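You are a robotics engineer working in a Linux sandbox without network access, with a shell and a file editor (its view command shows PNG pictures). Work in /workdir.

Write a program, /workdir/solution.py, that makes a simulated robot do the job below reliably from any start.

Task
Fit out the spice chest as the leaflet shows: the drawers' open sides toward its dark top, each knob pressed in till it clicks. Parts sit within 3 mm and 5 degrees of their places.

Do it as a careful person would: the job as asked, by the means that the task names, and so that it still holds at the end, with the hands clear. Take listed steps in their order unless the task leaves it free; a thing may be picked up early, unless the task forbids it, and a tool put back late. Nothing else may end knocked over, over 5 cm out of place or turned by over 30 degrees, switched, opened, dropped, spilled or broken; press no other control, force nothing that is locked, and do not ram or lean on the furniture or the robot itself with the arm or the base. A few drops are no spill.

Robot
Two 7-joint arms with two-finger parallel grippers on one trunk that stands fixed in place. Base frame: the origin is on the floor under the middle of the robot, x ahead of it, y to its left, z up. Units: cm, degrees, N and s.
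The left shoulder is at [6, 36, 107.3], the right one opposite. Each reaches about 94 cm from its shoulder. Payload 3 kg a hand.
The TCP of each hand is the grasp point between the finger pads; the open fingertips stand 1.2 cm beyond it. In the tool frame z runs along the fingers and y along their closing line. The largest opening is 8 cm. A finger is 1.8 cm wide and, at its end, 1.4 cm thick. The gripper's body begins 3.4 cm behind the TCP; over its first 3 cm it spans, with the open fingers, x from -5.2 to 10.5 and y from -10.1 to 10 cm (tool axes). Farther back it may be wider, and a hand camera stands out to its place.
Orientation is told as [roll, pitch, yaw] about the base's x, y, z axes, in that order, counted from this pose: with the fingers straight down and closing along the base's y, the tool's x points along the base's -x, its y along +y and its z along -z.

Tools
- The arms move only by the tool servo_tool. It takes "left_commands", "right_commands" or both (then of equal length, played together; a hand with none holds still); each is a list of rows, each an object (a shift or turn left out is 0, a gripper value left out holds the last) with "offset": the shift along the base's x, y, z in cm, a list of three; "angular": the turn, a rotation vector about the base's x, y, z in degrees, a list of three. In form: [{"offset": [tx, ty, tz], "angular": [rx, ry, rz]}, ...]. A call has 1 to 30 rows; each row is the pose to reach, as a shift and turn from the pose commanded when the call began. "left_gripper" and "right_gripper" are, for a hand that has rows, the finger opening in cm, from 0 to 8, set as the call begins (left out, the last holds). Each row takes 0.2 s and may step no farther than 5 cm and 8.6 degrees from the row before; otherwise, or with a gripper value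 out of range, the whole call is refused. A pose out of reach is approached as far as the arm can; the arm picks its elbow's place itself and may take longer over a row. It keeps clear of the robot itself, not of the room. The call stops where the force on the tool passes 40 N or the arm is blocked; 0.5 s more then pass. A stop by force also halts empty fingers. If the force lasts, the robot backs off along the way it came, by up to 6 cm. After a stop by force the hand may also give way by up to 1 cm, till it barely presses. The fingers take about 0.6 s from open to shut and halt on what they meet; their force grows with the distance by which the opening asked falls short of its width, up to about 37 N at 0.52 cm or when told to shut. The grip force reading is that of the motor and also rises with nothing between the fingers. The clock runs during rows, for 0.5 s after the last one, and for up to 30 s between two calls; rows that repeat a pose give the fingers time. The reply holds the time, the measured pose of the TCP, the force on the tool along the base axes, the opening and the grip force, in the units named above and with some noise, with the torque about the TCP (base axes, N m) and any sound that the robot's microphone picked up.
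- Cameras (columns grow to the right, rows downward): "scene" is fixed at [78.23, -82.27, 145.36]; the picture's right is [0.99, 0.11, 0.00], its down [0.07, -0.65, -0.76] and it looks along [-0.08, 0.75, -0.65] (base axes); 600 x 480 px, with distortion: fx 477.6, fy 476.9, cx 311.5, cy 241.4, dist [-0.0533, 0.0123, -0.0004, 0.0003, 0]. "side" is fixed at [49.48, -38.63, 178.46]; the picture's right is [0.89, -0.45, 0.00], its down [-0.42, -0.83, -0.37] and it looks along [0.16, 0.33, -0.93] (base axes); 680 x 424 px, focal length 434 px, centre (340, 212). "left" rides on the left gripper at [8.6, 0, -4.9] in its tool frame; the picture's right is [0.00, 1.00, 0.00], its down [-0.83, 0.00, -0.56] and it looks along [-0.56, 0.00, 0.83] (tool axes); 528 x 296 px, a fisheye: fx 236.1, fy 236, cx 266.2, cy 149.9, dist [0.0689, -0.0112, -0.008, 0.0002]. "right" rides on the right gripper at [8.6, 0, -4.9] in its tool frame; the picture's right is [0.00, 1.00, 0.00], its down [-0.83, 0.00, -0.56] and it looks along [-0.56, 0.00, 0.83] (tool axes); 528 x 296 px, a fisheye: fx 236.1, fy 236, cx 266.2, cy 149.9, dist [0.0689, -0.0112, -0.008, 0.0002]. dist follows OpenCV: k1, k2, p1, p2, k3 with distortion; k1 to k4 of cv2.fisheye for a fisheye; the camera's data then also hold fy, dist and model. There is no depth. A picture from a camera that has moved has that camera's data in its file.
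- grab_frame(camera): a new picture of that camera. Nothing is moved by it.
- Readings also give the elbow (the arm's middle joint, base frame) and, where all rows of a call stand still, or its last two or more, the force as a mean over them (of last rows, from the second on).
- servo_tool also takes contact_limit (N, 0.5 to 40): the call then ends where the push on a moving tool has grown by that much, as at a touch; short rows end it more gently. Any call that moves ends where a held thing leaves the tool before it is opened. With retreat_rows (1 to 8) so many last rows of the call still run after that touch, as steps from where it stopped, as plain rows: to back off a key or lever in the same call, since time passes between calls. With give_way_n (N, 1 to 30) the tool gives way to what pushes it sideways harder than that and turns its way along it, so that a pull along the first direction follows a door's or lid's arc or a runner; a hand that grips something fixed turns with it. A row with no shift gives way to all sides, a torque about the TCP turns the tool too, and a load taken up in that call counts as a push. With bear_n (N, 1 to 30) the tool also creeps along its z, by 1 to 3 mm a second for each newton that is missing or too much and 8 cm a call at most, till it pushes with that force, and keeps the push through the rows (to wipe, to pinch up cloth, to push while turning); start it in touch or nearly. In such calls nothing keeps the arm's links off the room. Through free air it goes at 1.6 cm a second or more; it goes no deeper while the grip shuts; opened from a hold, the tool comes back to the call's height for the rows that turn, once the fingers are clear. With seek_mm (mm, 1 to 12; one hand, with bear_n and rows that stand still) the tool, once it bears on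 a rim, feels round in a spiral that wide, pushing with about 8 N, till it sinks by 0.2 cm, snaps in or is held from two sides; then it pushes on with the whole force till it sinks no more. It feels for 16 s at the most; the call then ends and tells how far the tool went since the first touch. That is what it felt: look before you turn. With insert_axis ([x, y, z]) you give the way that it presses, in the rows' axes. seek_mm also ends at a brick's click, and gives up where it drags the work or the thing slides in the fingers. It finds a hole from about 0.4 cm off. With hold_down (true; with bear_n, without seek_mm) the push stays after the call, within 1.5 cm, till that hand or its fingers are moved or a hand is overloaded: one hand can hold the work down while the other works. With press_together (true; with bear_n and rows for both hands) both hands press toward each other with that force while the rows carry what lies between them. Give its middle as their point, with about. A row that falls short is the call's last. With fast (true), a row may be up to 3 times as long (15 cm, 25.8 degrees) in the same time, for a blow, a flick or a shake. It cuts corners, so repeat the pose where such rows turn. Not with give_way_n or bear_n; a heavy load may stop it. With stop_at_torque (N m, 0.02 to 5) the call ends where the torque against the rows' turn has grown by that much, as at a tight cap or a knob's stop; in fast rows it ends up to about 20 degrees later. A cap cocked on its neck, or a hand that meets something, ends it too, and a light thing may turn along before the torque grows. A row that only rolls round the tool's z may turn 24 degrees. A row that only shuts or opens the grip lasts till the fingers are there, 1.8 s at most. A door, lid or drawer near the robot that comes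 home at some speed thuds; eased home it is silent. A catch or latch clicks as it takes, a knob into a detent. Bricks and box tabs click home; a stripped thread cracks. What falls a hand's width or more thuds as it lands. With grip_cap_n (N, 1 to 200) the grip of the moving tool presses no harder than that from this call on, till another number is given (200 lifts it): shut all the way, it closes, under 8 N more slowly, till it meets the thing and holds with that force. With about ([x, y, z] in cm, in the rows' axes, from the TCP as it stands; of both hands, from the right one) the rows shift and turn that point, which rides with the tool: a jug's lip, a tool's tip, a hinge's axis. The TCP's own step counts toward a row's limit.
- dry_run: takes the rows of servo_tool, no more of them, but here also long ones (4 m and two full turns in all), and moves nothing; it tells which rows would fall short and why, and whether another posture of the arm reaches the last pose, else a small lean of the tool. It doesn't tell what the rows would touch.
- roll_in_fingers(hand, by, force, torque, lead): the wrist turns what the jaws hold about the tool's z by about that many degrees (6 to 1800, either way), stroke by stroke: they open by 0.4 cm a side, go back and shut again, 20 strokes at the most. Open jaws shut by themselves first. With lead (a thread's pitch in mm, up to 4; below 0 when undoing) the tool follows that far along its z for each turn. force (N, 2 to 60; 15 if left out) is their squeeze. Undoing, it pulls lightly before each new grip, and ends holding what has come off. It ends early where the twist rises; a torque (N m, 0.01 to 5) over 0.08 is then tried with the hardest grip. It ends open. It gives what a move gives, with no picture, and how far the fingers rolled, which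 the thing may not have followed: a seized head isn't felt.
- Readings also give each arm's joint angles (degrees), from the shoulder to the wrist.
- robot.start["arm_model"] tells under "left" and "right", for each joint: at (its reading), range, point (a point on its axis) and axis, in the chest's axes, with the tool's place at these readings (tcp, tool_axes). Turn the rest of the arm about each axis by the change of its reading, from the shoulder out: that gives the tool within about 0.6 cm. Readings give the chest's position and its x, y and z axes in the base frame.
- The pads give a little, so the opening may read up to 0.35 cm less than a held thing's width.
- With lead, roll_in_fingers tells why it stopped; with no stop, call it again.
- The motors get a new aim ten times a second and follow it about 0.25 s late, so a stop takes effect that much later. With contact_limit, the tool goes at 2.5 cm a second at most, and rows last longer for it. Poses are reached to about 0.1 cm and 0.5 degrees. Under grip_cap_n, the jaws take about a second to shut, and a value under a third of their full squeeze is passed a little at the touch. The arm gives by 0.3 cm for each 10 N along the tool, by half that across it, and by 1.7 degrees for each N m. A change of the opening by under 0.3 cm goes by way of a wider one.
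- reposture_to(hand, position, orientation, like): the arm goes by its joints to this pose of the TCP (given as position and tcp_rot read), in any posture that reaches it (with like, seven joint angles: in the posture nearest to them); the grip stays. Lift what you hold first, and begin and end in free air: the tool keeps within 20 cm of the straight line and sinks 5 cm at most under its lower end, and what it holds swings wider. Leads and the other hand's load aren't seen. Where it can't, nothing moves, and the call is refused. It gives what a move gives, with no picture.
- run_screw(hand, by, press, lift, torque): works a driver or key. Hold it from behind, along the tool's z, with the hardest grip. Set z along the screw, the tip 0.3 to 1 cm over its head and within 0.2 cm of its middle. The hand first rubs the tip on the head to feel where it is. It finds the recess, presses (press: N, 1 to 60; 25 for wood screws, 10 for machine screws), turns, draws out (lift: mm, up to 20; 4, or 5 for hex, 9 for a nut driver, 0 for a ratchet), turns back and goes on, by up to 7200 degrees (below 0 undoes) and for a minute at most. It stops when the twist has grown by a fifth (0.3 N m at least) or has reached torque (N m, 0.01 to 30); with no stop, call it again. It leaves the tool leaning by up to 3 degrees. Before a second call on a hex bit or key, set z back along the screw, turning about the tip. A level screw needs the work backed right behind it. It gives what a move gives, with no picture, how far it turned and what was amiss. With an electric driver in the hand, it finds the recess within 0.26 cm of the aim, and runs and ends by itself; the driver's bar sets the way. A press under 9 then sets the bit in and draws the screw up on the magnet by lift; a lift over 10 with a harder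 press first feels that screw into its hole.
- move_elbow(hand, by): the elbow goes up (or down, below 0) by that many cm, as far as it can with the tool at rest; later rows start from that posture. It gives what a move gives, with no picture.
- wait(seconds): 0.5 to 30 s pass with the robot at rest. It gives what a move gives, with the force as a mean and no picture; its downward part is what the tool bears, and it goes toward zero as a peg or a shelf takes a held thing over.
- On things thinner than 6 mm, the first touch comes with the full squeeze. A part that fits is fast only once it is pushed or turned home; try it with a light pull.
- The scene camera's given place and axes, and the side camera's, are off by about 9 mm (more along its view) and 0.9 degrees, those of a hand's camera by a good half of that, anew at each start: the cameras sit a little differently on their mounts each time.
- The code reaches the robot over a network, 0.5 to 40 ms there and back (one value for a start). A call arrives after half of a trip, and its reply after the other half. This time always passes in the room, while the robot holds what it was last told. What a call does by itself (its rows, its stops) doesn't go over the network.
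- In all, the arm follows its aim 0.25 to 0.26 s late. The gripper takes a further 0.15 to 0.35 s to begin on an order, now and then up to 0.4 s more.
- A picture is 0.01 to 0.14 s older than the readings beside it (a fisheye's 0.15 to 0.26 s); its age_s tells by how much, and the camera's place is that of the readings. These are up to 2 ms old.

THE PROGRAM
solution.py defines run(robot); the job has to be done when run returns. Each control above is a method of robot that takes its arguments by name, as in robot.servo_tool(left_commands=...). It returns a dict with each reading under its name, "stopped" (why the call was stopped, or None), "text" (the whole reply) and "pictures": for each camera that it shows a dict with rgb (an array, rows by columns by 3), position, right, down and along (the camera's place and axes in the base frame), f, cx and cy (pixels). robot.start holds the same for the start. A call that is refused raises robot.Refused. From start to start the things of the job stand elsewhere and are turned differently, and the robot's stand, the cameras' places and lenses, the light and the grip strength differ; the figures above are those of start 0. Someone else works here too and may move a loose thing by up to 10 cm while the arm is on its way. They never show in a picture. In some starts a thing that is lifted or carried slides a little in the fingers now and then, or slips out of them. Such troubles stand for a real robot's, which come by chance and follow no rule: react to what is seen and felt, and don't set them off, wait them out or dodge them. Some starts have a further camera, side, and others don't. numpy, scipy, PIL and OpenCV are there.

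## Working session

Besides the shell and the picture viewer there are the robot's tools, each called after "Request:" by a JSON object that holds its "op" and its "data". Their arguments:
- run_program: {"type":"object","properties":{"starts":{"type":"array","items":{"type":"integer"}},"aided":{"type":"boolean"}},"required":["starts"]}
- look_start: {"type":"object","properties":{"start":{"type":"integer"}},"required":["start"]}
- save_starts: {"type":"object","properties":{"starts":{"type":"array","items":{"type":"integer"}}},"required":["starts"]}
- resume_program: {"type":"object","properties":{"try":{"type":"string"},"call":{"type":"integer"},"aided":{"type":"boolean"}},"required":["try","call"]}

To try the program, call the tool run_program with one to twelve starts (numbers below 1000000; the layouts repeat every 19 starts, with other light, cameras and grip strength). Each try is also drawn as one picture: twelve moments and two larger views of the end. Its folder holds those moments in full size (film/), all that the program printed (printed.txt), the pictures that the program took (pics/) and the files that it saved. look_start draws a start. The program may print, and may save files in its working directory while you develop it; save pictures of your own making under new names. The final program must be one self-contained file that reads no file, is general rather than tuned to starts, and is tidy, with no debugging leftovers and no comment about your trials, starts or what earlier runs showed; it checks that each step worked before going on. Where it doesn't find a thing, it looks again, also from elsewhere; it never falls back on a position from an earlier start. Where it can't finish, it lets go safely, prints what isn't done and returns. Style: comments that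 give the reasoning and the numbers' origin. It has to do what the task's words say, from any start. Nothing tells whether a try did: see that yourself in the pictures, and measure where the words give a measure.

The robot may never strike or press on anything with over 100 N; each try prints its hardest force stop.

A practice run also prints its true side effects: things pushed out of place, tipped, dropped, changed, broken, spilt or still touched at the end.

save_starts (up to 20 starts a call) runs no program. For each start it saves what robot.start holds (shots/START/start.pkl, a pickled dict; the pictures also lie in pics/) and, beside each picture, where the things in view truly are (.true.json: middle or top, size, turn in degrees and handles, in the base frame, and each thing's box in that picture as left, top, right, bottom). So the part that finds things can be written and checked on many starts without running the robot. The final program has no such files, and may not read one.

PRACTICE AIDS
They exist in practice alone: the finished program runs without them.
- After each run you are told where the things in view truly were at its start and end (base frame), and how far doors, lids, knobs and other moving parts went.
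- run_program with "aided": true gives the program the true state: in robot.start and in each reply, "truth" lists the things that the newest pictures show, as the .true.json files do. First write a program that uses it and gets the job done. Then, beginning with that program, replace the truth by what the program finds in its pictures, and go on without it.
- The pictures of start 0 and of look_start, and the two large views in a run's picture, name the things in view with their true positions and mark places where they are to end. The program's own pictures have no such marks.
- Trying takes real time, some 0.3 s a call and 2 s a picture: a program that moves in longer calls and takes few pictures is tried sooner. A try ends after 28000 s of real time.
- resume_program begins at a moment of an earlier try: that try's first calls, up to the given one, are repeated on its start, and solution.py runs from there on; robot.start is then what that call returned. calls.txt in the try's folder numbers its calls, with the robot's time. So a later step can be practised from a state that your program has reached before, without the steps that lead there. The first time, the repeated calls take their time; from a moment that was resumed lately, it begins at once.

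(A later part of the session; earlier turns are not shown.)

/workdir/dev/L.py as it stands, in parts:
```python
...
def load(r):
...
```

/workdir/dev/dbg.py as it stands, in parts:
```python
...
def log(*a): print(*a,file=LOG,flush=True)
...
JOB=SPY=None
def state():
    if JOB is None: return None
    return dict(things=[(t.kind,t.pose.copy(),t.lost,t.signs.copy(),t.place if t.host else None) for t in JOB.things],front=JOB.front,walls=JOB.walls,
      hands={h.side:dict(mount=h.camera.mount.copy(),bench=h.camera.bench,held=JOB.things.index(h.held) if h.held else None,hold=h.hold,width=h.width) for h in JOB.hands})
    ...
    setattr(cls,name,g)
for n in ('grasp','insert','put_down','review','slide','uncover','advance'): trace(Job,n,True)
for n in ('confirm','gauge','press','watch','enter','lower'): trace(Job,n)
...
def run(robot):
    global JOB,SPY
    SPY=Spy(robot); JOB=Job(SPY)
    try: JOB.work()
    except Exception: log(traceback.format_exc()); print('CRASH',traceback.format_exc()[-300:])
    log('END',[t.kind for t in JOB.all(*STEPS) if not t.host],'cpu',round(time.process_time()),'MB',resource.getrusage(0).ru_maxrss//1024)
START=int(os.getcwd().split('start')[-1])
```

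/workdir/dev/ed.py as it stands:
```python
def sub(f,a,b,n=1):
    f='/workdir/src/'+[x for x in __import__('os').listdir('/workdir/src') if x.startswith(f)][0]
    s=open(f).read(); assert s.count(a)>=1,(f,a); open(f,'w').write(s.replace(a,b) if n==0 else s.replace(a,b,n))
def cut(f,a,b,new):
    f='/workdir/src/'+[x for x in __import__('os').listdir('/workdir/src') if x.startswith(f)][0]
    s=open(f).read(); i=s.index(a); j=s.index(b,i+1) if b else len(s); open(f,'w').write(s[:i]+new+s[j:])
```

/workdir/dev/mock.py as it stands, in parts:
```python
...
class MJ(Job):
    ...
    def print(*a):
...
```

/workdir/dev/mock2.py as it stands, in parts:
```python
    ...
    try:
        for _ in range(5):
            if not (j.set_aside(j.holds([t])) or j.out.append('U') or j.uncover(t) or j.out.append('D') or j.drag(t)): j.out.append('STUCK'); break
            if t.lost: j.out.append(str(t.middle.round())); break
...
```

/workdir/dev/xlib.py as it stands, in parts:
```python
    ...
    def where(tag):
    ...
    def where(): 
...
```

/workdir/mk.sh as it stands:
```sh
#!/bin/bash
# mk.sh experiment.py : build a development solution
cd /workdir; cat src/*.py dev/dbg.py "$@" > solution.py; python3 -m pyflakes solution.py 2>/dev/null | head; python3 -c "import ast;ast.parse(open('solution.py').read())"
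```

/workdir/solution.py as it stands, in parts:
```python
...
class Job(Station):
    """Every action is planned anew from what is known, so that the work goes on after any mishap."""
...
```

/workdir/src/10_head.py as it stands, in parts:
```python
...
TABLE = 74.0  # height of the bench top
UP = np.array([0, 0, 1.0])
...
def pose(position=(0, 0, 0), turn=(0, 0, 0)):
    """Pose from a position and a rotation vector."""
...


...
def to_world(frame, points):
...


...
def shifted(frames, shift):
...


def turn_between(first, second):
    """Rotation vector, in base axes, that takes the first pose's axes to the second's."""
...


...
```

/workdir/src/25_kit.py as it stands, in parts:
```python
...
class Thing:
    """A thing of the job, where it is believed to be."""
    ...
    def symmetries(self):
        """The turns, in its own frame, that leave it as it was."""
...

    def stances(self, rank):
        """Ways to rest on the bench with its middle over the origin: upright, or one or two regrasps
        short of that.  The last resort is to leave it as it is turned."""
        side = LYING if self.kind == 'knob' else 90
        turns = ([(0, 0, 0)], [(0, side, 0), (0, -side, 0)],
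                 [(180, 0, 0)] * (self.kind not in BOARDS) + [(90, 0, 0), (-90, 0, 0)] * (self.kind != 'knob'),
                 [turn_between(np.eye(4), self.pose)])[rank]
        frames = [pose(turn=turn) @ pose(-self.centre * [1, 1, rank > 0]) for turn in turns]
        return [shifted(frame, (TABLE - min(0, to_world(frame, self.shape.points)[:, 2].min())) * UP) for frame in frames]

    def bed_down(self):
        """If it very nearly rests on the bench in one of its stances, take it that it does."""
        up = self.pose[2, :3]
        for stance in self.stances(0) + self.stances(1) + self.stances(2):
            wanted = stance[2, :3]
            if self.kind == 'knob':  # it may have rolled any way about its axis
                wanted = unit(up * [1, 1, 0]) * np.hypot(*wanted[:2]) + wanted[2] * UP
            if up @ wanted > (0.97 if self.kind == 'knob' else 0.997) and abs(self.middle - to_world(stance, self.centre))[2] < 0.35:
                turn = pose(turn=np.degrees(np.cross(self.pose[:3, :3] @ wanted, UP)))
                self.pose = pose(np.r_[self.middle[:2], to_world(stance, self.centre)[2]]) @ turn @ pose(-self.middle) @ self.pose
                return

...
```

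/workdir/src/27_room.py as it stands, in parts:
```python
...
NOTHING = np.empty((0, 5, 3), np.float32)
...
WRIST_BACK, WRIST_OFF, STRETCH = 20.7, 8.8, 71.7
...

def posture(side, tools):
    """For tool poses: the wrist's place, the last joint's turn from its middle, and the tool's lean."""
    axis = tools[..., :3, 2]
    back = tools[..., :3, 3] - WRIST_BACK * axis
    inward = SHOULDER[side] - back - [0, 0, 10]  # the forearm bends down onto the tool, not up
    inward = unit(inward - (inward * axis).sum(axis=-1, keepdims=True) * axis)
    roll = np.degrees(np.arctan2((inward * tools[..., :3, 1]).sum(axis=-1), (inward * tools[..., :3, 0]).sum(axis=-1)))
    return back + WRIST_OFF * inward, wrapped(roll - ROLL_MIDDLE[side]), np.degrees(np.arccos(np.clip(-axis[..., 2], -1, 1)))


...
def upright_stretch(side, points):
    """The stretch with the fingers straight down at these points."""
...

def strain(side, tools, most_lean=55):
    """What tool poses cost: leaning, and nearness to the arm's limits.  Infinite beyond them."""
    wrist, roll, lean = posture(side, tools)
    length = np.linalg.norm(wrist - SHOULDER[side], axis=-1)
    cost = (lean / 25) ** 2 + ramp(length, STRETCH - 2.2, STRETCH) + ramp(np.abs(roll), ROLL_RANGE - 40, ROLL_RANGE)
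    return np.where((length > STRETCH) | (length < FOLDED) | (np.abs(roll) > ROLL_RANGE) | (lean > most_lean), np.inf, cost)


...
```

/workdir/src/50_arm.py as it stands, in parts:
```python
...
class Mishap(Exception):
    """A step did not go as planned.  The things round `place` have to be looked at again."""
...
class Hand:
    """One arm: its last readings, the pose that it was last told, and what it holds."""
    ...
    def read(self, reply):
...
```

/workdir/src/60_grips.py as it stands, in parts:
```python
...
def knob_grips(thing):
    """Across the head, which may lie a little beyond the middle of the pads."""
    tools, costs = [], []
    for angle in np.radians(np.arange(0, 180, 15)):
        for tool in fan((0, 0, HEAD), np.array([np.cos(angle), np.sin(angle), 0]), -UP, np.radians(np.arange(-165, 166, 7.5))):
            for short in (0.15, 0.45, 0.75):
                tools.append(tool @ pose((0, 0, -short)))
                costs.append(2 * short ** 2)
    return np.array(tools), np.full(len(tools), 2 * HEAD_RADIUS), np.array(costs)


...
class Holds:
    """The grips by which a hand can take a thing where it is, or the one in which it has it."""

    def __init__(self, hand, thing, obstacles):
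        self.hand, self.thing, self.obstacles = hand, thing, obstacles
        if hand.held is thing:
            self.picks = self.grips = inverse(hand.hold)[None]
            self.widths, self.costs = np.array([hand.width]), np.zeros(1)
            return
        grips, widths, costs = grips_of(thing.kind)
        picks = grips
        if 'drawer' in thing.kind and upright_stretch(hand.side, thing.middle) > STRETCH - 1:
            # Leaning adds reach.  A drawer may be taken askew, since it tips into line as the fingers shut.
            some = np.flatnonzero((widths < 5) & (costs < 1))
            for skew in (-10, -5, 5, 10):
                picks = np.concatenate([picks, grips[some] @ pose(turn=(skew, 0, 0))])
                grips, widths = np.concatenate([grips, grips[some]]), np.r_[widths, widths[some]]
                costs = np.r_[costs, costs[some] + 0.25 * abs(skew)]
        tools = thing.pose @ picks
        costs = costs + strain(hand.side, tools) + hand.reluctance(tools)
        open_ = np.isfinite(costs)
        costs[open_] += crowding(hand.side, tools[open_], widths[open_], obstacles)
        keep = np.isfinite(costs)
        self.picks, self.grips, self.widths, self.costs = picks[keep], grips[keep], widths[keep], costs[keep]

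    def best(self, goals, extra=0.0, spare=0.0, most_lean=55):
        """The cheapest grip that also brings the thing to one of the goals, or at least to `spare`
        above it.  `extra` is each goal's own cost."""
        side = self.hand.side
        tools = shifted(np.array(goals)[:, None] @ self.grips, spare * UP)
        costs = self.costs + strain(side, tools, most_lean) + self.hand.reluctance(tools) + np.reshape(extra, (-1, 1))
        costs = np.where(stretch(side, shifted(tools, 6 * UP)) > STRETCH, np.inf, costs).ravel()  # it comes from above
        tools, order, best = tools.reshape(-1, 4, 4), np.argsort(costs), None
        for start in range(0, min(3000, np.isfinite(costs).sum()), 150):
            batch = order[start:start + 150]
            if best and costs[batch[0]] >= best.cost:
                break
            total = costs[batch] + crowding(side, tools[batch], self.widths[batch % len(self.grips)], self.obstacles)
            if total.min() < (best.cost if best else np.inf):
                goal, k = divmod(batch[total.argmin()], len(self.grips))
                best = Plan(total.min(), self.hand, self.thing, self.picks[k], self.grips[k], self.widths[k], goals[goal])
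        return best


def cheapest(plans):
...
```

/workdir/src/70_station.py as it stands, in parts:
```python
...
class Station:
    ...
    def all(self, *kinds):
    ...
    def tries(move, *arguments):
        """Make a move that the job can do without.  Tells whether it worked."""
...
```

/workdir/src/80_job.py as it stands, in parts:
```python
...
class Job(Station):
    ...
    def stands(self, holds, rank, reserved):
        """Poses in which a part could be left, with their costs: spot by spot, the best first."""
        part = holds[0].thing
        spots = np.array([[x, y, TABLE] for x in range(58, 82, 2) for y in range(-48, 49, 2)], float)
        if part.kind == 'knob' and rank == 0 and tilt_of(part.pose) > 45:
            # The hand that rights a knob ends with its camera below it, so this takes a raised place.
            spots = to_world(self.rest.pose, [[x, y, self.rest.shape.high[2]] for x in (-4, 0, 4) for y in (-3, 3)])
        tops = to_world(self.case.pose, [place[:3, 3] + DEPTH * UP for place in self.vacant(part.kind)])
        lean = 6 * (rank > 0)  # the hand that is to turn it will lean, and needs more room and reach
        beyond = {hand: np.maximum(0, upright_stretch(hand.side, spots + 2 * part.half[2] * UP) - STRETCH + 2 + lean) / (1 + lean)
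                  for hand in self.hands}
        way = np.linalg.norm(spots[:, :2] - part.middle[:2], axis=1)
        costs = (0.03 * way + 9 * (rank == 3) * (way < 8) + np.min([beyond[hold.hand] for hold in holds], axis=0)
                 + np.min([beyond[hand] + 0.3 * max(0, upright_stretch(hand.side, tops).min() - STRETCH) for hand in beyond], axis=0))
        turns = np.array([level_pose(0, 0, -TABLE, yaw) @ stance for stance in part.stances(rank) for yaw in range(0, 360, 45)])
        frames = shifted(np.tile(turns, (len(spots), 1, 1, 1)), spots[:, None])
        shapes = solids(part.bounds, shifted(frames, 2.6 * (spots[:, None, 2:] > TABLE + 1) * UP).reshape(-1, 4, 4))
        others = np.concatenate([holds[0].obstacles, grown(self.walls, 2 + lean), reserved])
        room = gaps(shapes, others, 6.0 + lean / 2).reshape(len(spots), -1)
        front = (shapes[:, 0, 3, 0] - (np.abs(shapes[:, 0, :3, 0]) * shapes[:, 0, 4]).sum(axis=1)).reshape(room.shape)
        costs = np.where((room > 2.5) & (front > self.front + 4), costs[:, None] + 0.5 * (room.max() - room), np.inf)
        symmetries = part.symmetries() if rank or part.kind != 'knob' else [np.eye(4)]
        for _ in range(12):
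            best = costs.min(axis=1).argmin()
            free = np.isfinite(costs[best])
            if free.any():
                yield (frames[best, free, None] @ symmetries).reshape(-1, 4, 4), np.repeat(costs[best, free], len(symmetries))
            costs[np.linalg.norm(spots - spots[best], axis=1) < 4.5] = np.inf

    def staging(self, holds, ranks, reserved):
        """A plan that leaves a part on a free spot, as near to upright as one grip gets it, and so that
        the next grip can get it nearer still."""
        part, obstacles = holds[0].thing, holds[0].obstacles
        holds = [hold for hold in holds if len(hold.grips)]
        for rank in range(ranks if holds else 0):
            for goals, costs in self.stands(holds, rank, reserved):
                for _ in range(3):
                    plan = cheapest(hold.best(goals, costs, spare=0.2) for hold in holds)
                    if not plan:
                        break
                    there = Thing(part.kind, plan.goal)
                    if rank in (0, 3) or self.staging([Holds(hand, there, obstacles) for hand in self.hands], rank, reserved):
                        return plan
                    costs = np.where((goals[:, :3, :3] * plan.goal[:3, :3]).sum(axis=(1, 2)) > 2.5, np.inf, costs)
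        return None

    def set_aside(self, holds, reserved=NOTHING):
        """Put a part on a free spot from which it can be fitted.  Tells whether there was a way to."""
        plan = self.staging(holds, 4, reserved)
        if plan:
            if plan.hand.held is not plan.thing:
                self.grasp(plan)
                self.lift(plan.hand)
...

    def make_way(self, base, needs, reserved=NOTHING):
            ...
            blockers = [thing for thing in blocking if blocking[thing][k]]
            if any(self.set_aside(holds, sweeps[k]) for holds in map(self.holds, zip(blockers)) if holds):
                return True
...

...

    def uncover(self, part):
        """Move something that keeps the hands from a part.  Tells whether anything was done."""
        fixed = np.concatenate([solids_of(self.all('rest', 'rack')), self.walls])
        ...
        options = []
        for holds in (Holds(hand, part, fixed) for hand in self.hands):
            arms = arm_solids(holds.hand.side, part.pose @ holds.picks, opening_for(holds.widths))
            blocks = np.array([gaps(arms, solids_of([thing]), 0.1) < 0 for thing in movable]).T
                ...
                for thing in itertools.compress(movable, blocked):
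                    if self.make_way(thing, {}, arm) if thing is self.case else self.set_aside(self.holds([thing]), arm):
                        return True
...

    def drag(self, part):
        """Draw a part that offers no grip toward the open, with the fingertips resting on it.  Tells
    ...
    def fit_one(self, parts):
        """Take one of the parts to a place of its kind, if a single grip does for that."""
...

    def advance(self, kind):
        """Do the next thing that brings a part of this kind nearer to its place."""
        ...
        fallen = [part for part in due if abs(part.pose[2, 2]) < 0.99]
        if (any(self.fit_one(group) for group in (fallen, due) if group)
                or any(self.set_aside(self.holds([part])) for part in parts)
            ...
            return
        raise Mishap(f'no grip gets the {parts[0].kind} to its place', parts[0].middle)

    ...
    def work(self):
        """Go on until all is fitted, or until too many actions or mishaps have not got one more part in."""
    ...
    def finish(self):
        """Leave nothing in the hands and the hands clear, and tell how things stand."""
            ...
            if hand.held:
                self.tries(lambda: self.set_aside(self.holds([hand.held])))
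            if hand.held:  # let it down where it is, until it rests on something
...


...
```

```bash
cd /workdir; python3 - <<'EOF'
exec(open('/workdir/dev/ed.py').read())
sub('60',"""            for short in (0.15, 0.45, 0.75):
                tools.append(tool @ pose((0, 0, -short)))
                costs.append(2 * short ** 2)
""","""            for aside, short in ((0, 0.15), (0, 0.45), (0, 0.75), (-0.35, 0.7), (0.35, 0.7)):
                tools.append(tool @ pose((aside, 0, -short)))
                costs.append(2 * short ** 2 + 2 * abs(aside))
""")
sub('60','''    """The grips by which a hand can take a thing where it is, or the one in which it has it."""

    def __init__(self, hand, thing, obstacles):''','''    """The grips by which a hand can take a thing where it is, or the one in which it has it.  With
    `ends`, only those in which it could be brought to one of these poses, turned about the vertical."""

    def __init__(self, hand, thing, obstacles, ends=None):''')
sub('60',"""        open_ = np.isfinite(costs)
""","""        if ends is not None:
            costs[(np.array(ends)[:, 2, :3] @ grips[:, :3, 2].T).min(axis=0) > -np.cos(np.radians(MOST_LEAN))] = np.inf
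        open_ = np.isfinite(costs)
""")
sub('60',"most_lean=55","most_lean=MOST_LEAN")
sub('27',"def strain(side, tools, most_lean=55):","def strain(side, tools, most_lean=MOST_LEAN):")
sub('27',"\n\n\ndef posture","\nMOST_LEAN = 55  # of the tool; up to here these figures agree with the arm's readings\n\n\ndef posture")
cut('80',"    def staging(","    def set_aside(",'''    def staging(self, holds, ranks, reserved):
        """A plan that leaves a part on a free spot, as near to upright as one grip gets it, and so that
        the next grip can get it nearer still."""
        holds = [hold for hold in holds if len(hold.grips)]
        for rank in range(ranks if holds else 0):
            part, obstacles = holds[0].thing, holds[0].obstacles
            nearer = [stance @ turn for less in range(rank) for stance in part.stances(less) for turn in part.symmetries()]
            for goals, costs in self.stands(holds, rank, reserved):
                while plan := cheapest(hold.best(goals, costs, spare=0.2) for hold in holds):
                    there = Thing(part.kind, plan.goal)
                    if rank in (0, 3) or self.staging([Holds(hand, there, obstacles, nearer) for hand in self.hands], rank, reserved):
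                        return plan
                    alike = (goals[:, None, :3, :3] * (plan.goal @ part.symmetries())[:, :3, :3]).sum(axis=(2, 3)).max(axis=1) > 2.9
                    costs = np.where(alike, np.inf, costs)
        return None

''')
sub('80',"""        costs = (0.03 * way + 9 * (rank == 3) * (way < 8) + np.min([beyond[hold.hand] for hold in holds], axis=0)
                 + np.min([beyond[hand] + 0.3 * max(0, upright_stretch(hand.side, tops).min() - STRETCH) for hand in beyond], axis=0))
""","""        costs = (0.03 * way + np.min([beyond[hold.hand] for hold in holds], axis=0)
                 + np.min([beyond[hand] + 0.3 * max(0, upright_stretch(hand.side, tops).min() - STRETCH) for hand in beyond], axis=0))
        if rank == 3:  # only worth it if it opens new ways: elsewhere, and best where both hands reach
            costs += 9 * (way < 8) + 2 * np.max(list(beyond.values()), axis=0)
""")
EOF
timeout 570 python3 dev/mock2.py 0 > tmp/o0 2>&1 & timeout 570 python3 dev/mock2.py 1 > tmp/o1 2>&1; wait; sort tmp/o0 tmp/o1
```

```text
20.0 upper shelf up[-0.  -0.9  0.4] low 2.2 cpu5 U Rsd >[78,-48] nw U Rc ~case[3,-10] Lus44°(13.0) >[60,4 x90] Lus53°(7.3) >[66,2 z180] 
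20.1 wide drawer up[-0.5  0.8  0. ] low 0.4 cpu2 Rwd20°(8.2) >[64,-32 x90] Rwd45°(8.2) >[64,-38] 
20.3 knob up[-0. -0. -1.] low 0.0 cpu5 U Rc8° ~case[8,-7] Lk15° >[60,4 z180] nw Lk15° >[60,-4 z180] nw Lk15° >[60,4 z180] nw Lk15° >[60,-4 z180] nw 
20.6 knob up[-1.  -0.   0.2] low -0.5 cpu1 Lk >[78,43 x76] nw Lk39°(7.9) >[76,26] 
20.7 divider up[-1.   0.  -0.1] low 0.0 cpu2 Ld45°(11.4) >[80,40] 
21.0 divider up[ 1.  -0.  -0.1] low 0.0 cpu1 Ld6°(3.0) >[82,42 x90] Ld45°(8.6) >[78,44] nw 
21.3 knob up[ 0. -0.  1.] low 2.5 cpu0 Lk1° >[80,42] nw 
21.5 small drawer up[-1.  0.  0.] low 0.5 cpu0 Lsd37°(9.2) >[64,-26] 
21.6 knob up[-1.   0.   0.2] low -0.5 cpu1 Lk8°(4.0) >[63,-20 x76] Lk39°(7.6) >[80,21] 
21.7 divider up[-0.  -0.2 -1. ] low 0.5 cpu1 U Rc ~case[7,0] Ld20°(6.0) >[64,2 z180] 
24.0 divider up[-0. -1. -0.] low -0.0 cpu7 U Rsd >[78,-24] U Rc ~case[0,-5] Ld15°(21.5) >[77,42 y90] nw Ld8°(10.2) >[65,10 y90] Ld7°(18.7) >[74,43 y90] 
24.2 small drawer up[-0. -1.  0.] low 0.3 cpu5 U Lk22°(3.4) >[60,-14] nw U Rsd >[62,-44] U Rsd >[62,-26] U Rc ~case[0,-9] Lsd37°(11.9) >[67,11 x90] 
24.3 knob up[-1.  -0.1  0.3] low 0.0 cpu1 Lk30°(8.8) >[63,-20 x76] Lk46°(7.8) >[78,19] 
24.7 divider up[-0.  -0.9 -0.4] low 2.1 cpu3 Ld12°(14.5) >[75,34 y117] Ld18°(8.4) >[76,42 z180] nw 
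24.8 lower shelf up[-0.   0.9  0.4] low 2.0 cpu5 U D [84. 27. 78.] 
30.0 divider up[-0. -1.  0.] low -0.0 cpu13 U Rsd >[80,-18] U Lc ~case[0,-7] Ld(10.0) >[78,13 y90] Ld(9.0) >[70,13 y90] Ld7°(10.8) >[76,13 y90] 
30.2 knob up[-1.   0.   0.2] low -0.5 cpu1 U Lc ~case[0,-2] U D [72. 15. 75.] 
30.3 upper shelf up[ 0.6 -0.  -0.8] low 0.5 cpu0 Rus20° >[62,-22 z180] 
30.4 small drawer up[-1.  0.  0.] low -0.0 cpu1 Rsd >[65,-39 x90] Rsd45°(7.0) >[68,-36] 
30.5 divider up[-0.  1. -0.] low -0.0 cpu4 Ld7°(13.5) >[62,-19 y90] Rd(5.1) >[62,-42 y90] Rd45°(11.5) >[62,-46] nw 
35.0 upper shelf up[ 0.3  0.9 -0.4] low 0.1 cpu3 U Lls8°(4.0) >[80,40] U Ld >[62,-2] Lus36°(14.2) >[66,-8 x90] Rus52°(9.3) >[76,-48] 
35.1 wide drawer up[-1.  0.  0.] low 0.5 cpu0 Rwd45°(8.0) >[62,-34] 
35.2 small drawer up[-0.  1. -0.] low -0.0 cpu1 Rsd7°x >[66,-32 y90] Lsd52°x(10.5) >[66,-28] 
35.5 knob up[-1.   0.   0.2] low -0.5 cpu1 Rk >[60,-11 x76] nw Rk39°(8.1) >[76,16] 
35.7 lower shelf up[-0.2  0.   1. ] low -0.1 cpu0 Lls4°(4.6) >[80,38] 
```

```bash
cd /workdir; python3 - <<'EOF'
exec(open('/workdir/dev/ed.py').read())
cut('25',"    def stances(","    def bed_down(",'''    def stances(self, rank):
        """Ways to leave it on the bench with its middle over the origin: upright, or one or two regrasps
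        short of that.  The last resort is to leave it as it is turned."""
        if self.kind == 'knob':  # one that stands on its head is tipped until it rolls over
            turns = [[(0, 0, 0)], [(0, LYING, 0)], [(0, 115, 0)]]
        else:
            turns = [[(0, 0, 0)], [(0, 90, 0), (0, -90, 0)], [(90, 0, 0), (-90, 0, 0)] + [(180, 0, 0)] * ('drawer' in self.kind)]
        turns.append([turn_between(np.eye(4), self.pose)])
        frames = [pose(turn=turn) @ pose(-self.centre * [1, 1, rank > 0]) for turn in turns[rank]]
        return [shifted(frame, (TABLE - min(0, to_world(frame, self.shape.points)[:, 2].min())) * UP) for frame in frames]

    def better_stances(self):
        """All poses that are nearer to upright than its own."""
        ranks = [np.array([stance @ turn for stance in self.stances(rank) for turn in self.symmetries()]) for rank in range(3)]
        return np.vstack(ranks[:max(1, np.argmax([(frames[:, 2, :3] @ self.pose[2, :3]).max() for frames in ranks]))])

''')
sub('80',"""            nearer = [stance @ turn for less in range(rank) for stance in part.stances(less) for turn in part.symmetries()]
""","")
sub('80',"""                    if rank in (0, 3) or self.staging([Holds(hand, there, obstacles, nearer) for hand in self.hands], rank, reserved):
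""","""                    if rank in (0, 3) or self.staging([Holds(hand, there, obstacles, there.better_stances())
                                                       for hand in self.hands], rank, reserved):
""")
sub('80',"""    def set_aside(self, holds, reserved=NOTHING):
        \"\"\"Put a part on a free spot from which it can be fitted.  Tells whether there was a way to.\"\"\"
        plan = self.staging(holds, 4, reserved)
""","""    def set_aside(self, part, reserved=NOTHING, ranks=4):
        \"\"\"Put a part on a free spot from which it can be fitted.  Tells whether there was a way to.\"\"\"
        plan = self.staging(self.holds([part]), ranks, reserved)
""")
sub('80',"if any(self.set_aside(holds, sweeps[k]) for holds in map(self.holds, zip(blockers)) if holds):","if any(self.set_aside(thing, sweeps[k]) for thing in blockers):")
sub('80',"self.set_aside(self.holds([thing]), arm)","self.set_aside(thing, arm)")
sub('80',"self.tries(lambda: self.set_aside(self.holds([hand.held])))","self.tries(self.set_aside, hand.held)")
sub('80','''    def uncover(self, part):
        """Move something that keeps the hands from a part.  Tells whether anything was done."""''','''    def uncover(self, part, ends=None):
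        """Move something that keeps the hands from a part, or from the grips that could bring it to
        `ends`.  Tells whether anything was done."""''')
sub('80',"Holds(hand, part, fixed) for hand in self.hands):\n            arms","Holds(hand, part, fixed, ends) for hand in self.hands):\n            arms")
cut('80',"        if (any(self.fit_one(group)","        raise Mishap(f'no grip",'''        if any(self.fit_one(group) for group in (fallen, due) if group) or any(map(self.regrasp, parts)):
            return
''')
sub('80',"    def advance(self, kind):",'''    def regrasp(self, part):
        """Make a part easier to fit, by the first means that there is.  Tells whether there was one."""
        if any(hand.held for hand in self.hands):
            return self.set_aside(part)
        return (self.set_aside(part, ranks=3) or self.uncover(part, part.better_stances())
                or self.set_aside(part) or self.uncover(part) or self.drag(part))

    def advance(self, kind):''')
s=open('/workdir/dev/mock2.py').read()
s=s.replace("if not (j.set_aside(j.holds([t])) or j.out.append('U') or j.uncover(t) or j.out.append('D') or j.drag(t))","if not j.regrasp(t)").replace("range(5)","range(7)")
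open('/workdir/dev/mock2.py','w').write(s)
EOF
timeout 570 python3 dev/mock2.py 0 > tmp/o0 2>&1 & timeout 570 python3 dev/mock2.py 1 > tmp/o1 2>&1; wait; sort tmp/o0 tmp/o1 | grep -vE "drawer"
```

```text
20.0 upper shelf up[-0.  -0.9  0.4] low 2.2 cpu6 Rsd23°sk5(5.1) >[80,-48] nw Rsd >[74,-24] Rc8° ~case[8,-9] Lus44°(13.0) >[62,4 x90] Lus45°(6.7) >[66,2 z180] 
20.3 knob up[-0. -0. -1.] low 0.2 cpu3 Rc ~case[6,-6] Rk23°(5.0) >[65,5 x115] nw Lk17°(3.1) >[67,5 x76] nw Lk39°(8.0) >[76,18] nw 
20.6 knob up[-1.  -0.   0.2] low -0.5 cpu1 Lk >[78,43 x76] nw Lk39°(7.9) >[76,26] 
20.7 divider up[-1.   0.  -0.1] low 0.0 cpu2 Ld45°(11.4) >[80,40] 
21.0 divider up[ 1.  -0.  -0.1] low 0.0 cpu1 Ld6°(3.0) >[82,42 x90] Ld45°(8.6) >[78,44] nw 
21.3 knob up[ 0. -0.  1.] low 2.5 cpu0 Lk1° >[80,42] nw 
21.6 knob up[-1.   0.   0.2] low -0.5 cpu1 Lk8°(4.0) >[63,-20 x76] Lk39°(7.6) >[80,21] 
21.7 divider up[-0.  -0.2 -1. ] low 0.5 cpu1 Rc ~case[7,0] Ld20°(6.0) >[64,2 z180] 
24.0 divider up[-0. -1. -0.] low -0.0 cpu19 Rsd >[78,-24] Rc ~case[0,-5] Ld15°(21.5) >[77,42 y90] nw Lk22° >[64,48] nw Lk15°(3.9) >[74,10] Lls7°(4.5) >[60,-10] Lus45°(34.7) >[66,-42] ['stretch71.9']
24.3 knob up[-1.  -0.1  0.3] low 0.0 cpu1 Lk30°(8.8) >[63,-20 x76] Lk46°(7.8) >[78,19] 
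24.7 divider up[-0.  -0.9 -0.4] low 2.1 cpu4 Lus >[80,42] Ld11°(12.3) >[62,46 z180] nw 
24.8 lower shelf up[-0.   0.9  0.4] low 2.0 cpu5 [84. 27. 78.] 
30.0 divider up[-0. -1.  0.] low -0.0 cpu11 Rsd >[80,-16] Lc ~case[0,-6] Rd23°(13.6) >[62,-17 y90] Lc ~case[7,7] Ld(6.3) >[60,-16 y90] Ld45°(12.0) >[64,-16 z180] 
30.2 knob up[-1.   0.   0.2] low -0.5 cpu2 Lc ~case[0,-2] [72. 15. 75.] 
30.3 upper shelf up[ 0.6 -0.  -0.8] low 0.5 cpu0 Rus20° >[62,-22 z180] 
30.5 divider up[-0.  1. -0.] low -0.0 cpu6 Ld7°(13.5) >[62,-19 y90] Rd(5.1) >[62,-42 y90] Rd45°(11.5) >[62,-46] nw 
35.0 upper shelf up[ 0.3  0.9 -0.4] low 0.1 cpu2 Lls8°(4.1) >[80,40] Ld >[62,-2] Lus36°(14.2) >[66,-8 x90] Rus52°(9.3) >[76,-48] 
35.5 knob up[-1.   0.   0.2] low -0.5 cpu1 Rk >[60,-11 x76] nw Rk39°(8.1) >[76,16] 
35.7 lower shelf up[-0.2  0.   1. ] low -0.1 cpu0 Lls4°(4.6) >[80,38] 
```

```bash
cd /workdir; python3 - <<'EOF'
s=open('dev/dbg.py').read()
s=s.replace("for n in ('grasp','insert','put_down','review','slide','uncover','advance')","for n in ('grasp','insert','put_down','review','slide','uncover','drag','advance','inspect')")
s=s.replace("""    try: JOB.work()
    except Exception: log(traceback.format_exc()); print('CRASH',traceback.format_exc()[-300:])
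""","""    try: prepare(JOB); JOB.work()
    except Exception: log(traceback.format_exc()); print('CRASH',traceback.format_exc()[-300:])
    try: JOB.finish()
    except Exception: log(traceback.format_exc()); print('CRASH',traceback.format_exc()[-300:])
""")
s=s.replace("things=[(t.kind,t.pose.copy(),t.lost,t.signs.copy(),t.place if t.host else None) for t in JOB.things],","things=[(t.kind,t.pose.copy(),t.lost,t.signs.copy(),t.place if t.host else None) for t in JOB.things],drawn=JOB.drawn.copy(),")
s+='''def prepare(j): pass
def restore(j,run,pic):
    f=open(f'/workdir/runs/{run}/log.pkl','rb')
    while True:
        k,p=pickle.load(f)
        if k=='pic' and p['i']==pic: break
    st=p['state']; j.front,j.walls,j.drawn=st['front'],st['walls'],st['drawn']
    for t,(k,T,lost,signs,place) in zip(j.things,st['things']):
        t.pose,t.lost,t.signs,t.place=T,lost,signs,place; t.host=j.case if place is not None else None; t.home=place is not None
    for h in j.hands:
        d=st['hands'][h.side]; h.camera.mount[:]=d['mount']; h.camera.bench=d['bench']; h.hold,h.width=d['hold'],d['width']; h.held=None if d['held'] is None else j.things[d['held']]
'''
open('dev/dbg.py','w').write(s)
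EOF
cat > dev/inj.py <<'EOF'
RNG=np.random.default_rng(START)
DROPS={'lower shelf':[1],'upper shelf':[1],'divider':[1,1],'small drawer':[0,1,0,1],'wide drawer':[1],'knob':[1,0,1,0,1]}
SEEN=set(); _ins=Job.insert; _play=Hand.play; Hand.armed=False
def ins(s,h,place):
    t=h.held; n=sum(x.home for x in s.all(t.kind))
    if (t.kind,n) not in SEEN: SEEN.add((t.kind,n)); h.armed=DROPS[t.kind][n]
    return _ins(s,h,place)
def play(s,poses,opening=None,**o):
    if s.armed and s.held and not o:
        s.armed=False; k=min(int(RNG.integers(0,6)),max(0,len(poses)-4)); t=s.held; log('INJECT',t.kind,k,len(poses))
        if k: _play(s,poses[:k])
        s.held=None; _play(s,poses[k:k+5],opening=min(8,s.width+1)); s.held=t; s.width=99
        s.read(s.reply)
    return _play(s,poses,opening,**o)
Job.insert=ins; Hand.play=play
EOF
./mk.sh dev/inj.py
```

```text
(no output)
```

Request:
{"op": "run_program", "data": {"starts": [40,43,46], "aided": true}}

```text
start 40: the program ran to its end; ended at 801 s after 339 calls; force stops 0; side effects: none; picture: runs/016_start40/film.png
truly, at the start (base frame, cm): spice chest case middle [75.0, -0.5, 78.1], turned 90.0 degrees; one-groove shelf middle [89.1, 23.9, 78.2], turned -94.0 degrees; two-groove shelf middle [83.1, 24.3, 78.2], turned -94.0 degrees; divider middle [77.3, 28.0, 78.2], turned -94.0 degrees; divider middle [76.9, 21.4, 78.2], turned -94.0 degrees; wide drawer middle [58.0, -14.5, 77.5], turned 86.0 degrees; small drawer middle [72.0, -42.2, 77.5], turned 115.0 degrees; small drawer middle [71.9, -26.4, 77.5], turned -42.0 degrees; small drawer middle [81.2, -16.3, 77.5], turned 133.0 degrees; small drawer middle [83.4, -26.7, 77.5], turned 164.0 degrees; drawer knob middle [76.2, 13.0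, 75.5], turned -113.0 degrees; drawer knob middle [55.3, 30.3, 75.5], turned 52.0 degrees; drawer knob middle [82.4, 36.1, 75.5], turned -82.0 degrees; drawer knob middle [74.4, 35.2, 75.5], turned 144.0 degrees; drawer knob middle [68.5, 42.3, 75.5], turned 58.0 degrees; knob rack middle [63.0, 25.5, 74.9], turned -90.0 degrees
truly, at the end (base frame, cm): spice chest case middle [71.1, -0.5, 78.1], turned 90.0 degrees; one-groove shelf middle [92.5, 20.2, 74.4], turned -93.0 degrees; two-groove shelf middle [79.1, 25.3, 78.2], turned -94.0 degrees; divider middle [73.4, 28.7, 78.2], turned -94.0 degrees; divider middle [73.0, 22.2, 78.2], turned -93.0 degrees; wide drawer middle [62.0, -22.0, 77.5], turned 90.0 degrees; small drawer middle [72.0, -42.2, 77.5], turned 115.0 degrees; small drawer middle [71.9, -26.4, 77.5], turned -42.0 degrees; small drawer middle [81.2, -16.3, 77.5], turned 133.0 degrees; small drawer middle [83.4, -26.7, 77.5], turned 164.0 degrees; drawer knob middle [76.2, 13.0, 75.5], turned -113.0 degrees; drawer knob middle [55.3, 30.3, 75.5], turned 52.0 degrees; drawer knob middle [82.4, 36.1, 75.5], turned -82.0 degrees; drawer knob middle [74.4, 35.2, 75.5], turned 144.0 degrees; drawer knob middle [68.5, 42.3, 75.5], turned 58.0 degrees; knob rack middle [63.0, 25.5, 74.9], turned -90.0 degrees
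Trouble: the lower shelf slipped out of the fingers.
Trouble: no grip gets the lower shelf to its place.
Trouble: no grip gets the lower shelf to its place.
Trouble: no grip gets the lower shelf to its place.
Trouble: no grip gets the lower shelf to its place.
Trouble: no grip gets the lower shelf to its place.
Trouble: no grip gets the lower shelf to its place.
Not fitted: wide drawer, small drawer, small drawer, small drawer, small drawer, lower shelf, upper shelf, divider, divider, knob, knob, knob, knob, knob.

start 43: the program ran to its end; ended at 973 s after 600 calls; force stops 0; side effects: none; picture: runs/016_start43/film.png
truly, at the start (base frame, cm): spice chest case middle [75.0, -0.5, 78.1], turned 90.0 degrees; one-groove shelf middle [86.3, 23.6, 78.2], turned -87.0 degrees; two-groove shelf middle [80.4, 23.3, 78.2], turned -87.0 degrees; divider middle [74.2, 26.3, 78.2], turned -87.0 degrees; divider middle [74.5, 19.7, 78.2], turned -87.0 degrees; wide drawer middle [73.1, -38.2, 77.5], turned 118.0 degrees; small drawer middle [64.8, -22.3, 77.5], turned 31.0 degrees; small drawer middle [75.6, -18.0, 77.5], turned 12.0 degrees; small drawer middle [89.0, -24.5, 77.5], turned 102.0 degrees; small drawer middle [85.1, -37.5, 77.5], turned -176.0 degrees; drawer knob middle [81.0, 34.9, 75.5], turned -41.0 degrees; drawer knob middle [60.6, 3.0, 75.5], turned -175.0 degrees; drawer knob middle [73.6, 32.9, 75.5], turned 151.0 degrees; drawer knob middle [66.9, 39.8, 75.5], turned 158.0 degrees; drawer knob middle [58.4, 22.3, 75.5], turned -44.0 degrees; knob rack middle [63.0, 25.5, 74.9], turned -90.0 degrees
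truly, at the end (base frame, cm): spice chest case middle [68.1, -13.6, 78.1], turned 90.0 degrees; one-groove shelf middle [70.8, -13.5, 78.1], turned 90.0 degrees; two-groove shelf middle [70.1, 6.1, 82.0], turned -135.0 degrees; divider middle [71.9, 26.3, 78.2], turned -88.0 degrees; divider middle [75.9, 42.0, 77.5], turned -135.0 degrees; wide drawer middle [73.1, -38.2, 77.5], turned 118.0 degrees; small drawer middle [62.1, 47.8, 77.5], turned 90.0 degrees; small drawer middle [62.1, -44.1, 77.5], turned 0.0 degrees; small drawer middle [89.0, -24.5, 77.5], turned 102.0 degrees; small drawer middle [85.1, -37.5, 77.5], turned -176.0 degrees; drawer knob middle [81.0, 34.9, 75.5], turned -41.0 degrees; drawer knob middle [60.0, -34.1, 75.5], turned -138.0 degrees; drawer knob middle [73.6, 32.9, 75.5], turned 151.0 degrees; drawer knob middle [66.9, 39.8, 75.5], turned 158.0 degrees; drawer knob middle [58.4, 22.3, 75.5], turned -44.0 degrees; knob rack middle [63.0, 25.5, 74.9], turned -90.0 degrees
Trouble: the lower shelf slipped out of the fingers.
Trouble: the upper shelf slipped out of the fingers.
Trouble: the upper shelf is not where it was.
Trouble: the fingers did not get the upper shelf.
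Trouble: the fingers did not get the upper shelf.
Trouble: the right hand did not arrive: out of reach.
Not fitted: wide drawer, small drawer, small drawer, small drawer, small drawer, upper shelf, divider, divider, knob, knob, knob, knob, knob.

start 46: the program ran to its end; ended at 465 s after 209 calls; force stops 0; side effects: none; picture: runs/016_start46/film.png
truly, at the start (base frame, cm): spice chest case middle [72.0, -3.6, 78.1], turned 108.0 degrees; one-groove shelf middle [86.6, 20.9, 78.2], turned -94.0 degrees; two-groove shelf middle [80.7, 21.3, 78.2], turned -94.0 degrees; divider middle [74.9, 25.0, 78.2], turned -94.0 degrees; divider middle [74.4, 18.4, 78.2], turned -94.0 degrees; wide drawer middle [62.2, -33.4, 77.5], turned -114.0 degrees; small drawer middle [83.3, -23.7, 77.5], turned -93.0 degrees; small drawer middle [73.9, -43.7, 77.5], turned -136.0 degrees; small drawer middle [90.1, -29.2, 77.5], turned -93.0 degrees; small drawer middle [76.8, -33.6, 77.5], turned -149.0 degrees; drawer knob middle [57.0, 35.9, 75.5], turned -129.0 degrees; drawer knob middle [70.3, 33.5, 75.5], turned -69.0 degrees; drawer knob middle [54.7, 8.2, 75.5], turned -63.0 degrees; drawer knob middle [89.6, 6.2, 75.5], turned 88.0 degrees; drawer knob middle [65.7, 23.8, 74.8], turned 83.0 degrees; knob rack middle [60.6, 21.9, 74.9], turned -95.0 degrees
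truly, at the end (base frame, cm): spice chest case middle [71.9, -3.5, 78.1], turned 108.0 degrees; one-groove shelf middle [74.5, -2.8, 78.1], turned 108.0 degrees; two-groove shelf middle [73.3, 10.2, 75.7], turned -166.0 degrees; divider middle [72.0, 24.9, 78.2], turned -95.0 degrees; divider middle [71.3, 18.5, 78.2], turned -94.0 degrees; wide drawer middle [62.2, -33.4, 77.5], turned -114.0 degrees; small drawer middle [83.3, -23.7, 77.5], turned -93.0 degrees; small drawer middle [73.9, -43.7, 77.5], turned -136.0 degrees; small drawer middle [90.1, -29.2, 77.5], turned -93.0 degrees; small drawer middle [76.8, -33.6, 77.5], turned -149.0 degrees; drawer knob middle [57.0, 35.9, 75.5], turned -129.0 degrees; drawer knob middle [70.3, 33.5, 75.5], turned -69.0 degrees; drawer knob middle [54.7, 8.2, 75.5], turned -63.0 degrees; drawer knob middle [89.6, 6.2, 75.5], turned 88.0 degrees; drawer knob middle [65.7, 23.8, 74.8], turned 83.0 degrees; knob rack middle [60.6, 21.9, 74.9], turned -95.0 degrees
Trouble: the lower shelf slipped out of the fingers.
Trouble: the upper shelf slipped out of the fingers.
Trouble: no grip gets the upper shelf to its place.
Trouble: no grip gets the upper shelf to its place.
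Trouble: no grip gets the upper shelf to its place.
Trouble: no grip gets the upper shelf to its place.
Trouble: no grip gets the upper shelf to its place.
Trouble: no grip gets the upper shelf to its place.
Trouble: no grip gets the upper shelf to its place.
Not fitted: wide drawer, small drawer, small drawer, small drawer, small drawer, upper shelf, divider, divider, knob, knob, knob, knob, knob.
```

```bash
cd /workdir && ls && wc -l src/*.py dev/*.py && ls runs | tail -20
```

```text
crop.py
dev
mk.sh
old
pics
runs
shots
solution.py
src
start0
tmp
    83 src/10_head.py
   118 src/20_shapes.py
   154 src/25_kit.py
   121 src/27_room.py
   255 src/30_vision.py
   287 src/40_find.py
   135 src/45_fallen.py
   172 src/50_arm.py
   184 src/60_grips.py
   275 src/70_station.py
   525 src/80_job.py
     6 dev/L.py
    36 dev/base.py
    25 dev/cam0.py
    28 dev/col.py
    84 dev/dbg.py
    42 dev/dims.py
    45 dev/e2.py
    37 dev/e3.py
    61 dev/e4.py
     6 dev/ed.py
     9 dev/grab.py
    15 dev/inj.py
    47 dev/lib.py
    32 dev/m1.py
    37 dev/m1b.py
    82 dev/meas.py
    83 dev/mock.py
    21 dev/mock2.py
    19 dev/plotl.py
    18 dev/rp.py
    14 dev/t1.py
    10 dev/t10.py
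    22 dev/t11.py
    11 dev/t12.py
    13 dev/t13.py
    15 dev/t14.py
     5 dev/t15.py
    19 dev/t16.py
    12 dev/t17.py
    23 dev/t18.py
    13 dev/t19.py
    16 dev/t2.py
    32 dev/t20.py
    16 dev/t21.py
    24 dev/t22.py
     9 dev/t23.py
    18 dev/t24.py
     8 dev/t25.py
    13 dev/t26.py
    13 dev/t27.py
    23 dev/t3.py
    18 dev/t4.py
    18 dev/t5.py
    14 dev/t6.py
    15 dev/t7.py
    18 dev/t8.py
    21 dev/t9.py
    22 dev/v1.py
    22 dev/v2.py
    11 dev/x1.py
    22 dev/x2.py
    57 dev/x3.py
    37 dev/x4.py
    21 dev/x5.py
    26 dev/x6.py
    29 dev/x7.py
    97 dev/xlib.py
  3819 total
010_start0
011_start0
011_start14
011_start4
011_start7
012_start0
013_start4
014_start0
014_start14
014_start4
014_start7
015_start20
015_start21
015_start24
015_start29
015_start30
015_start35
016_start40
016_start43
016_start46
```

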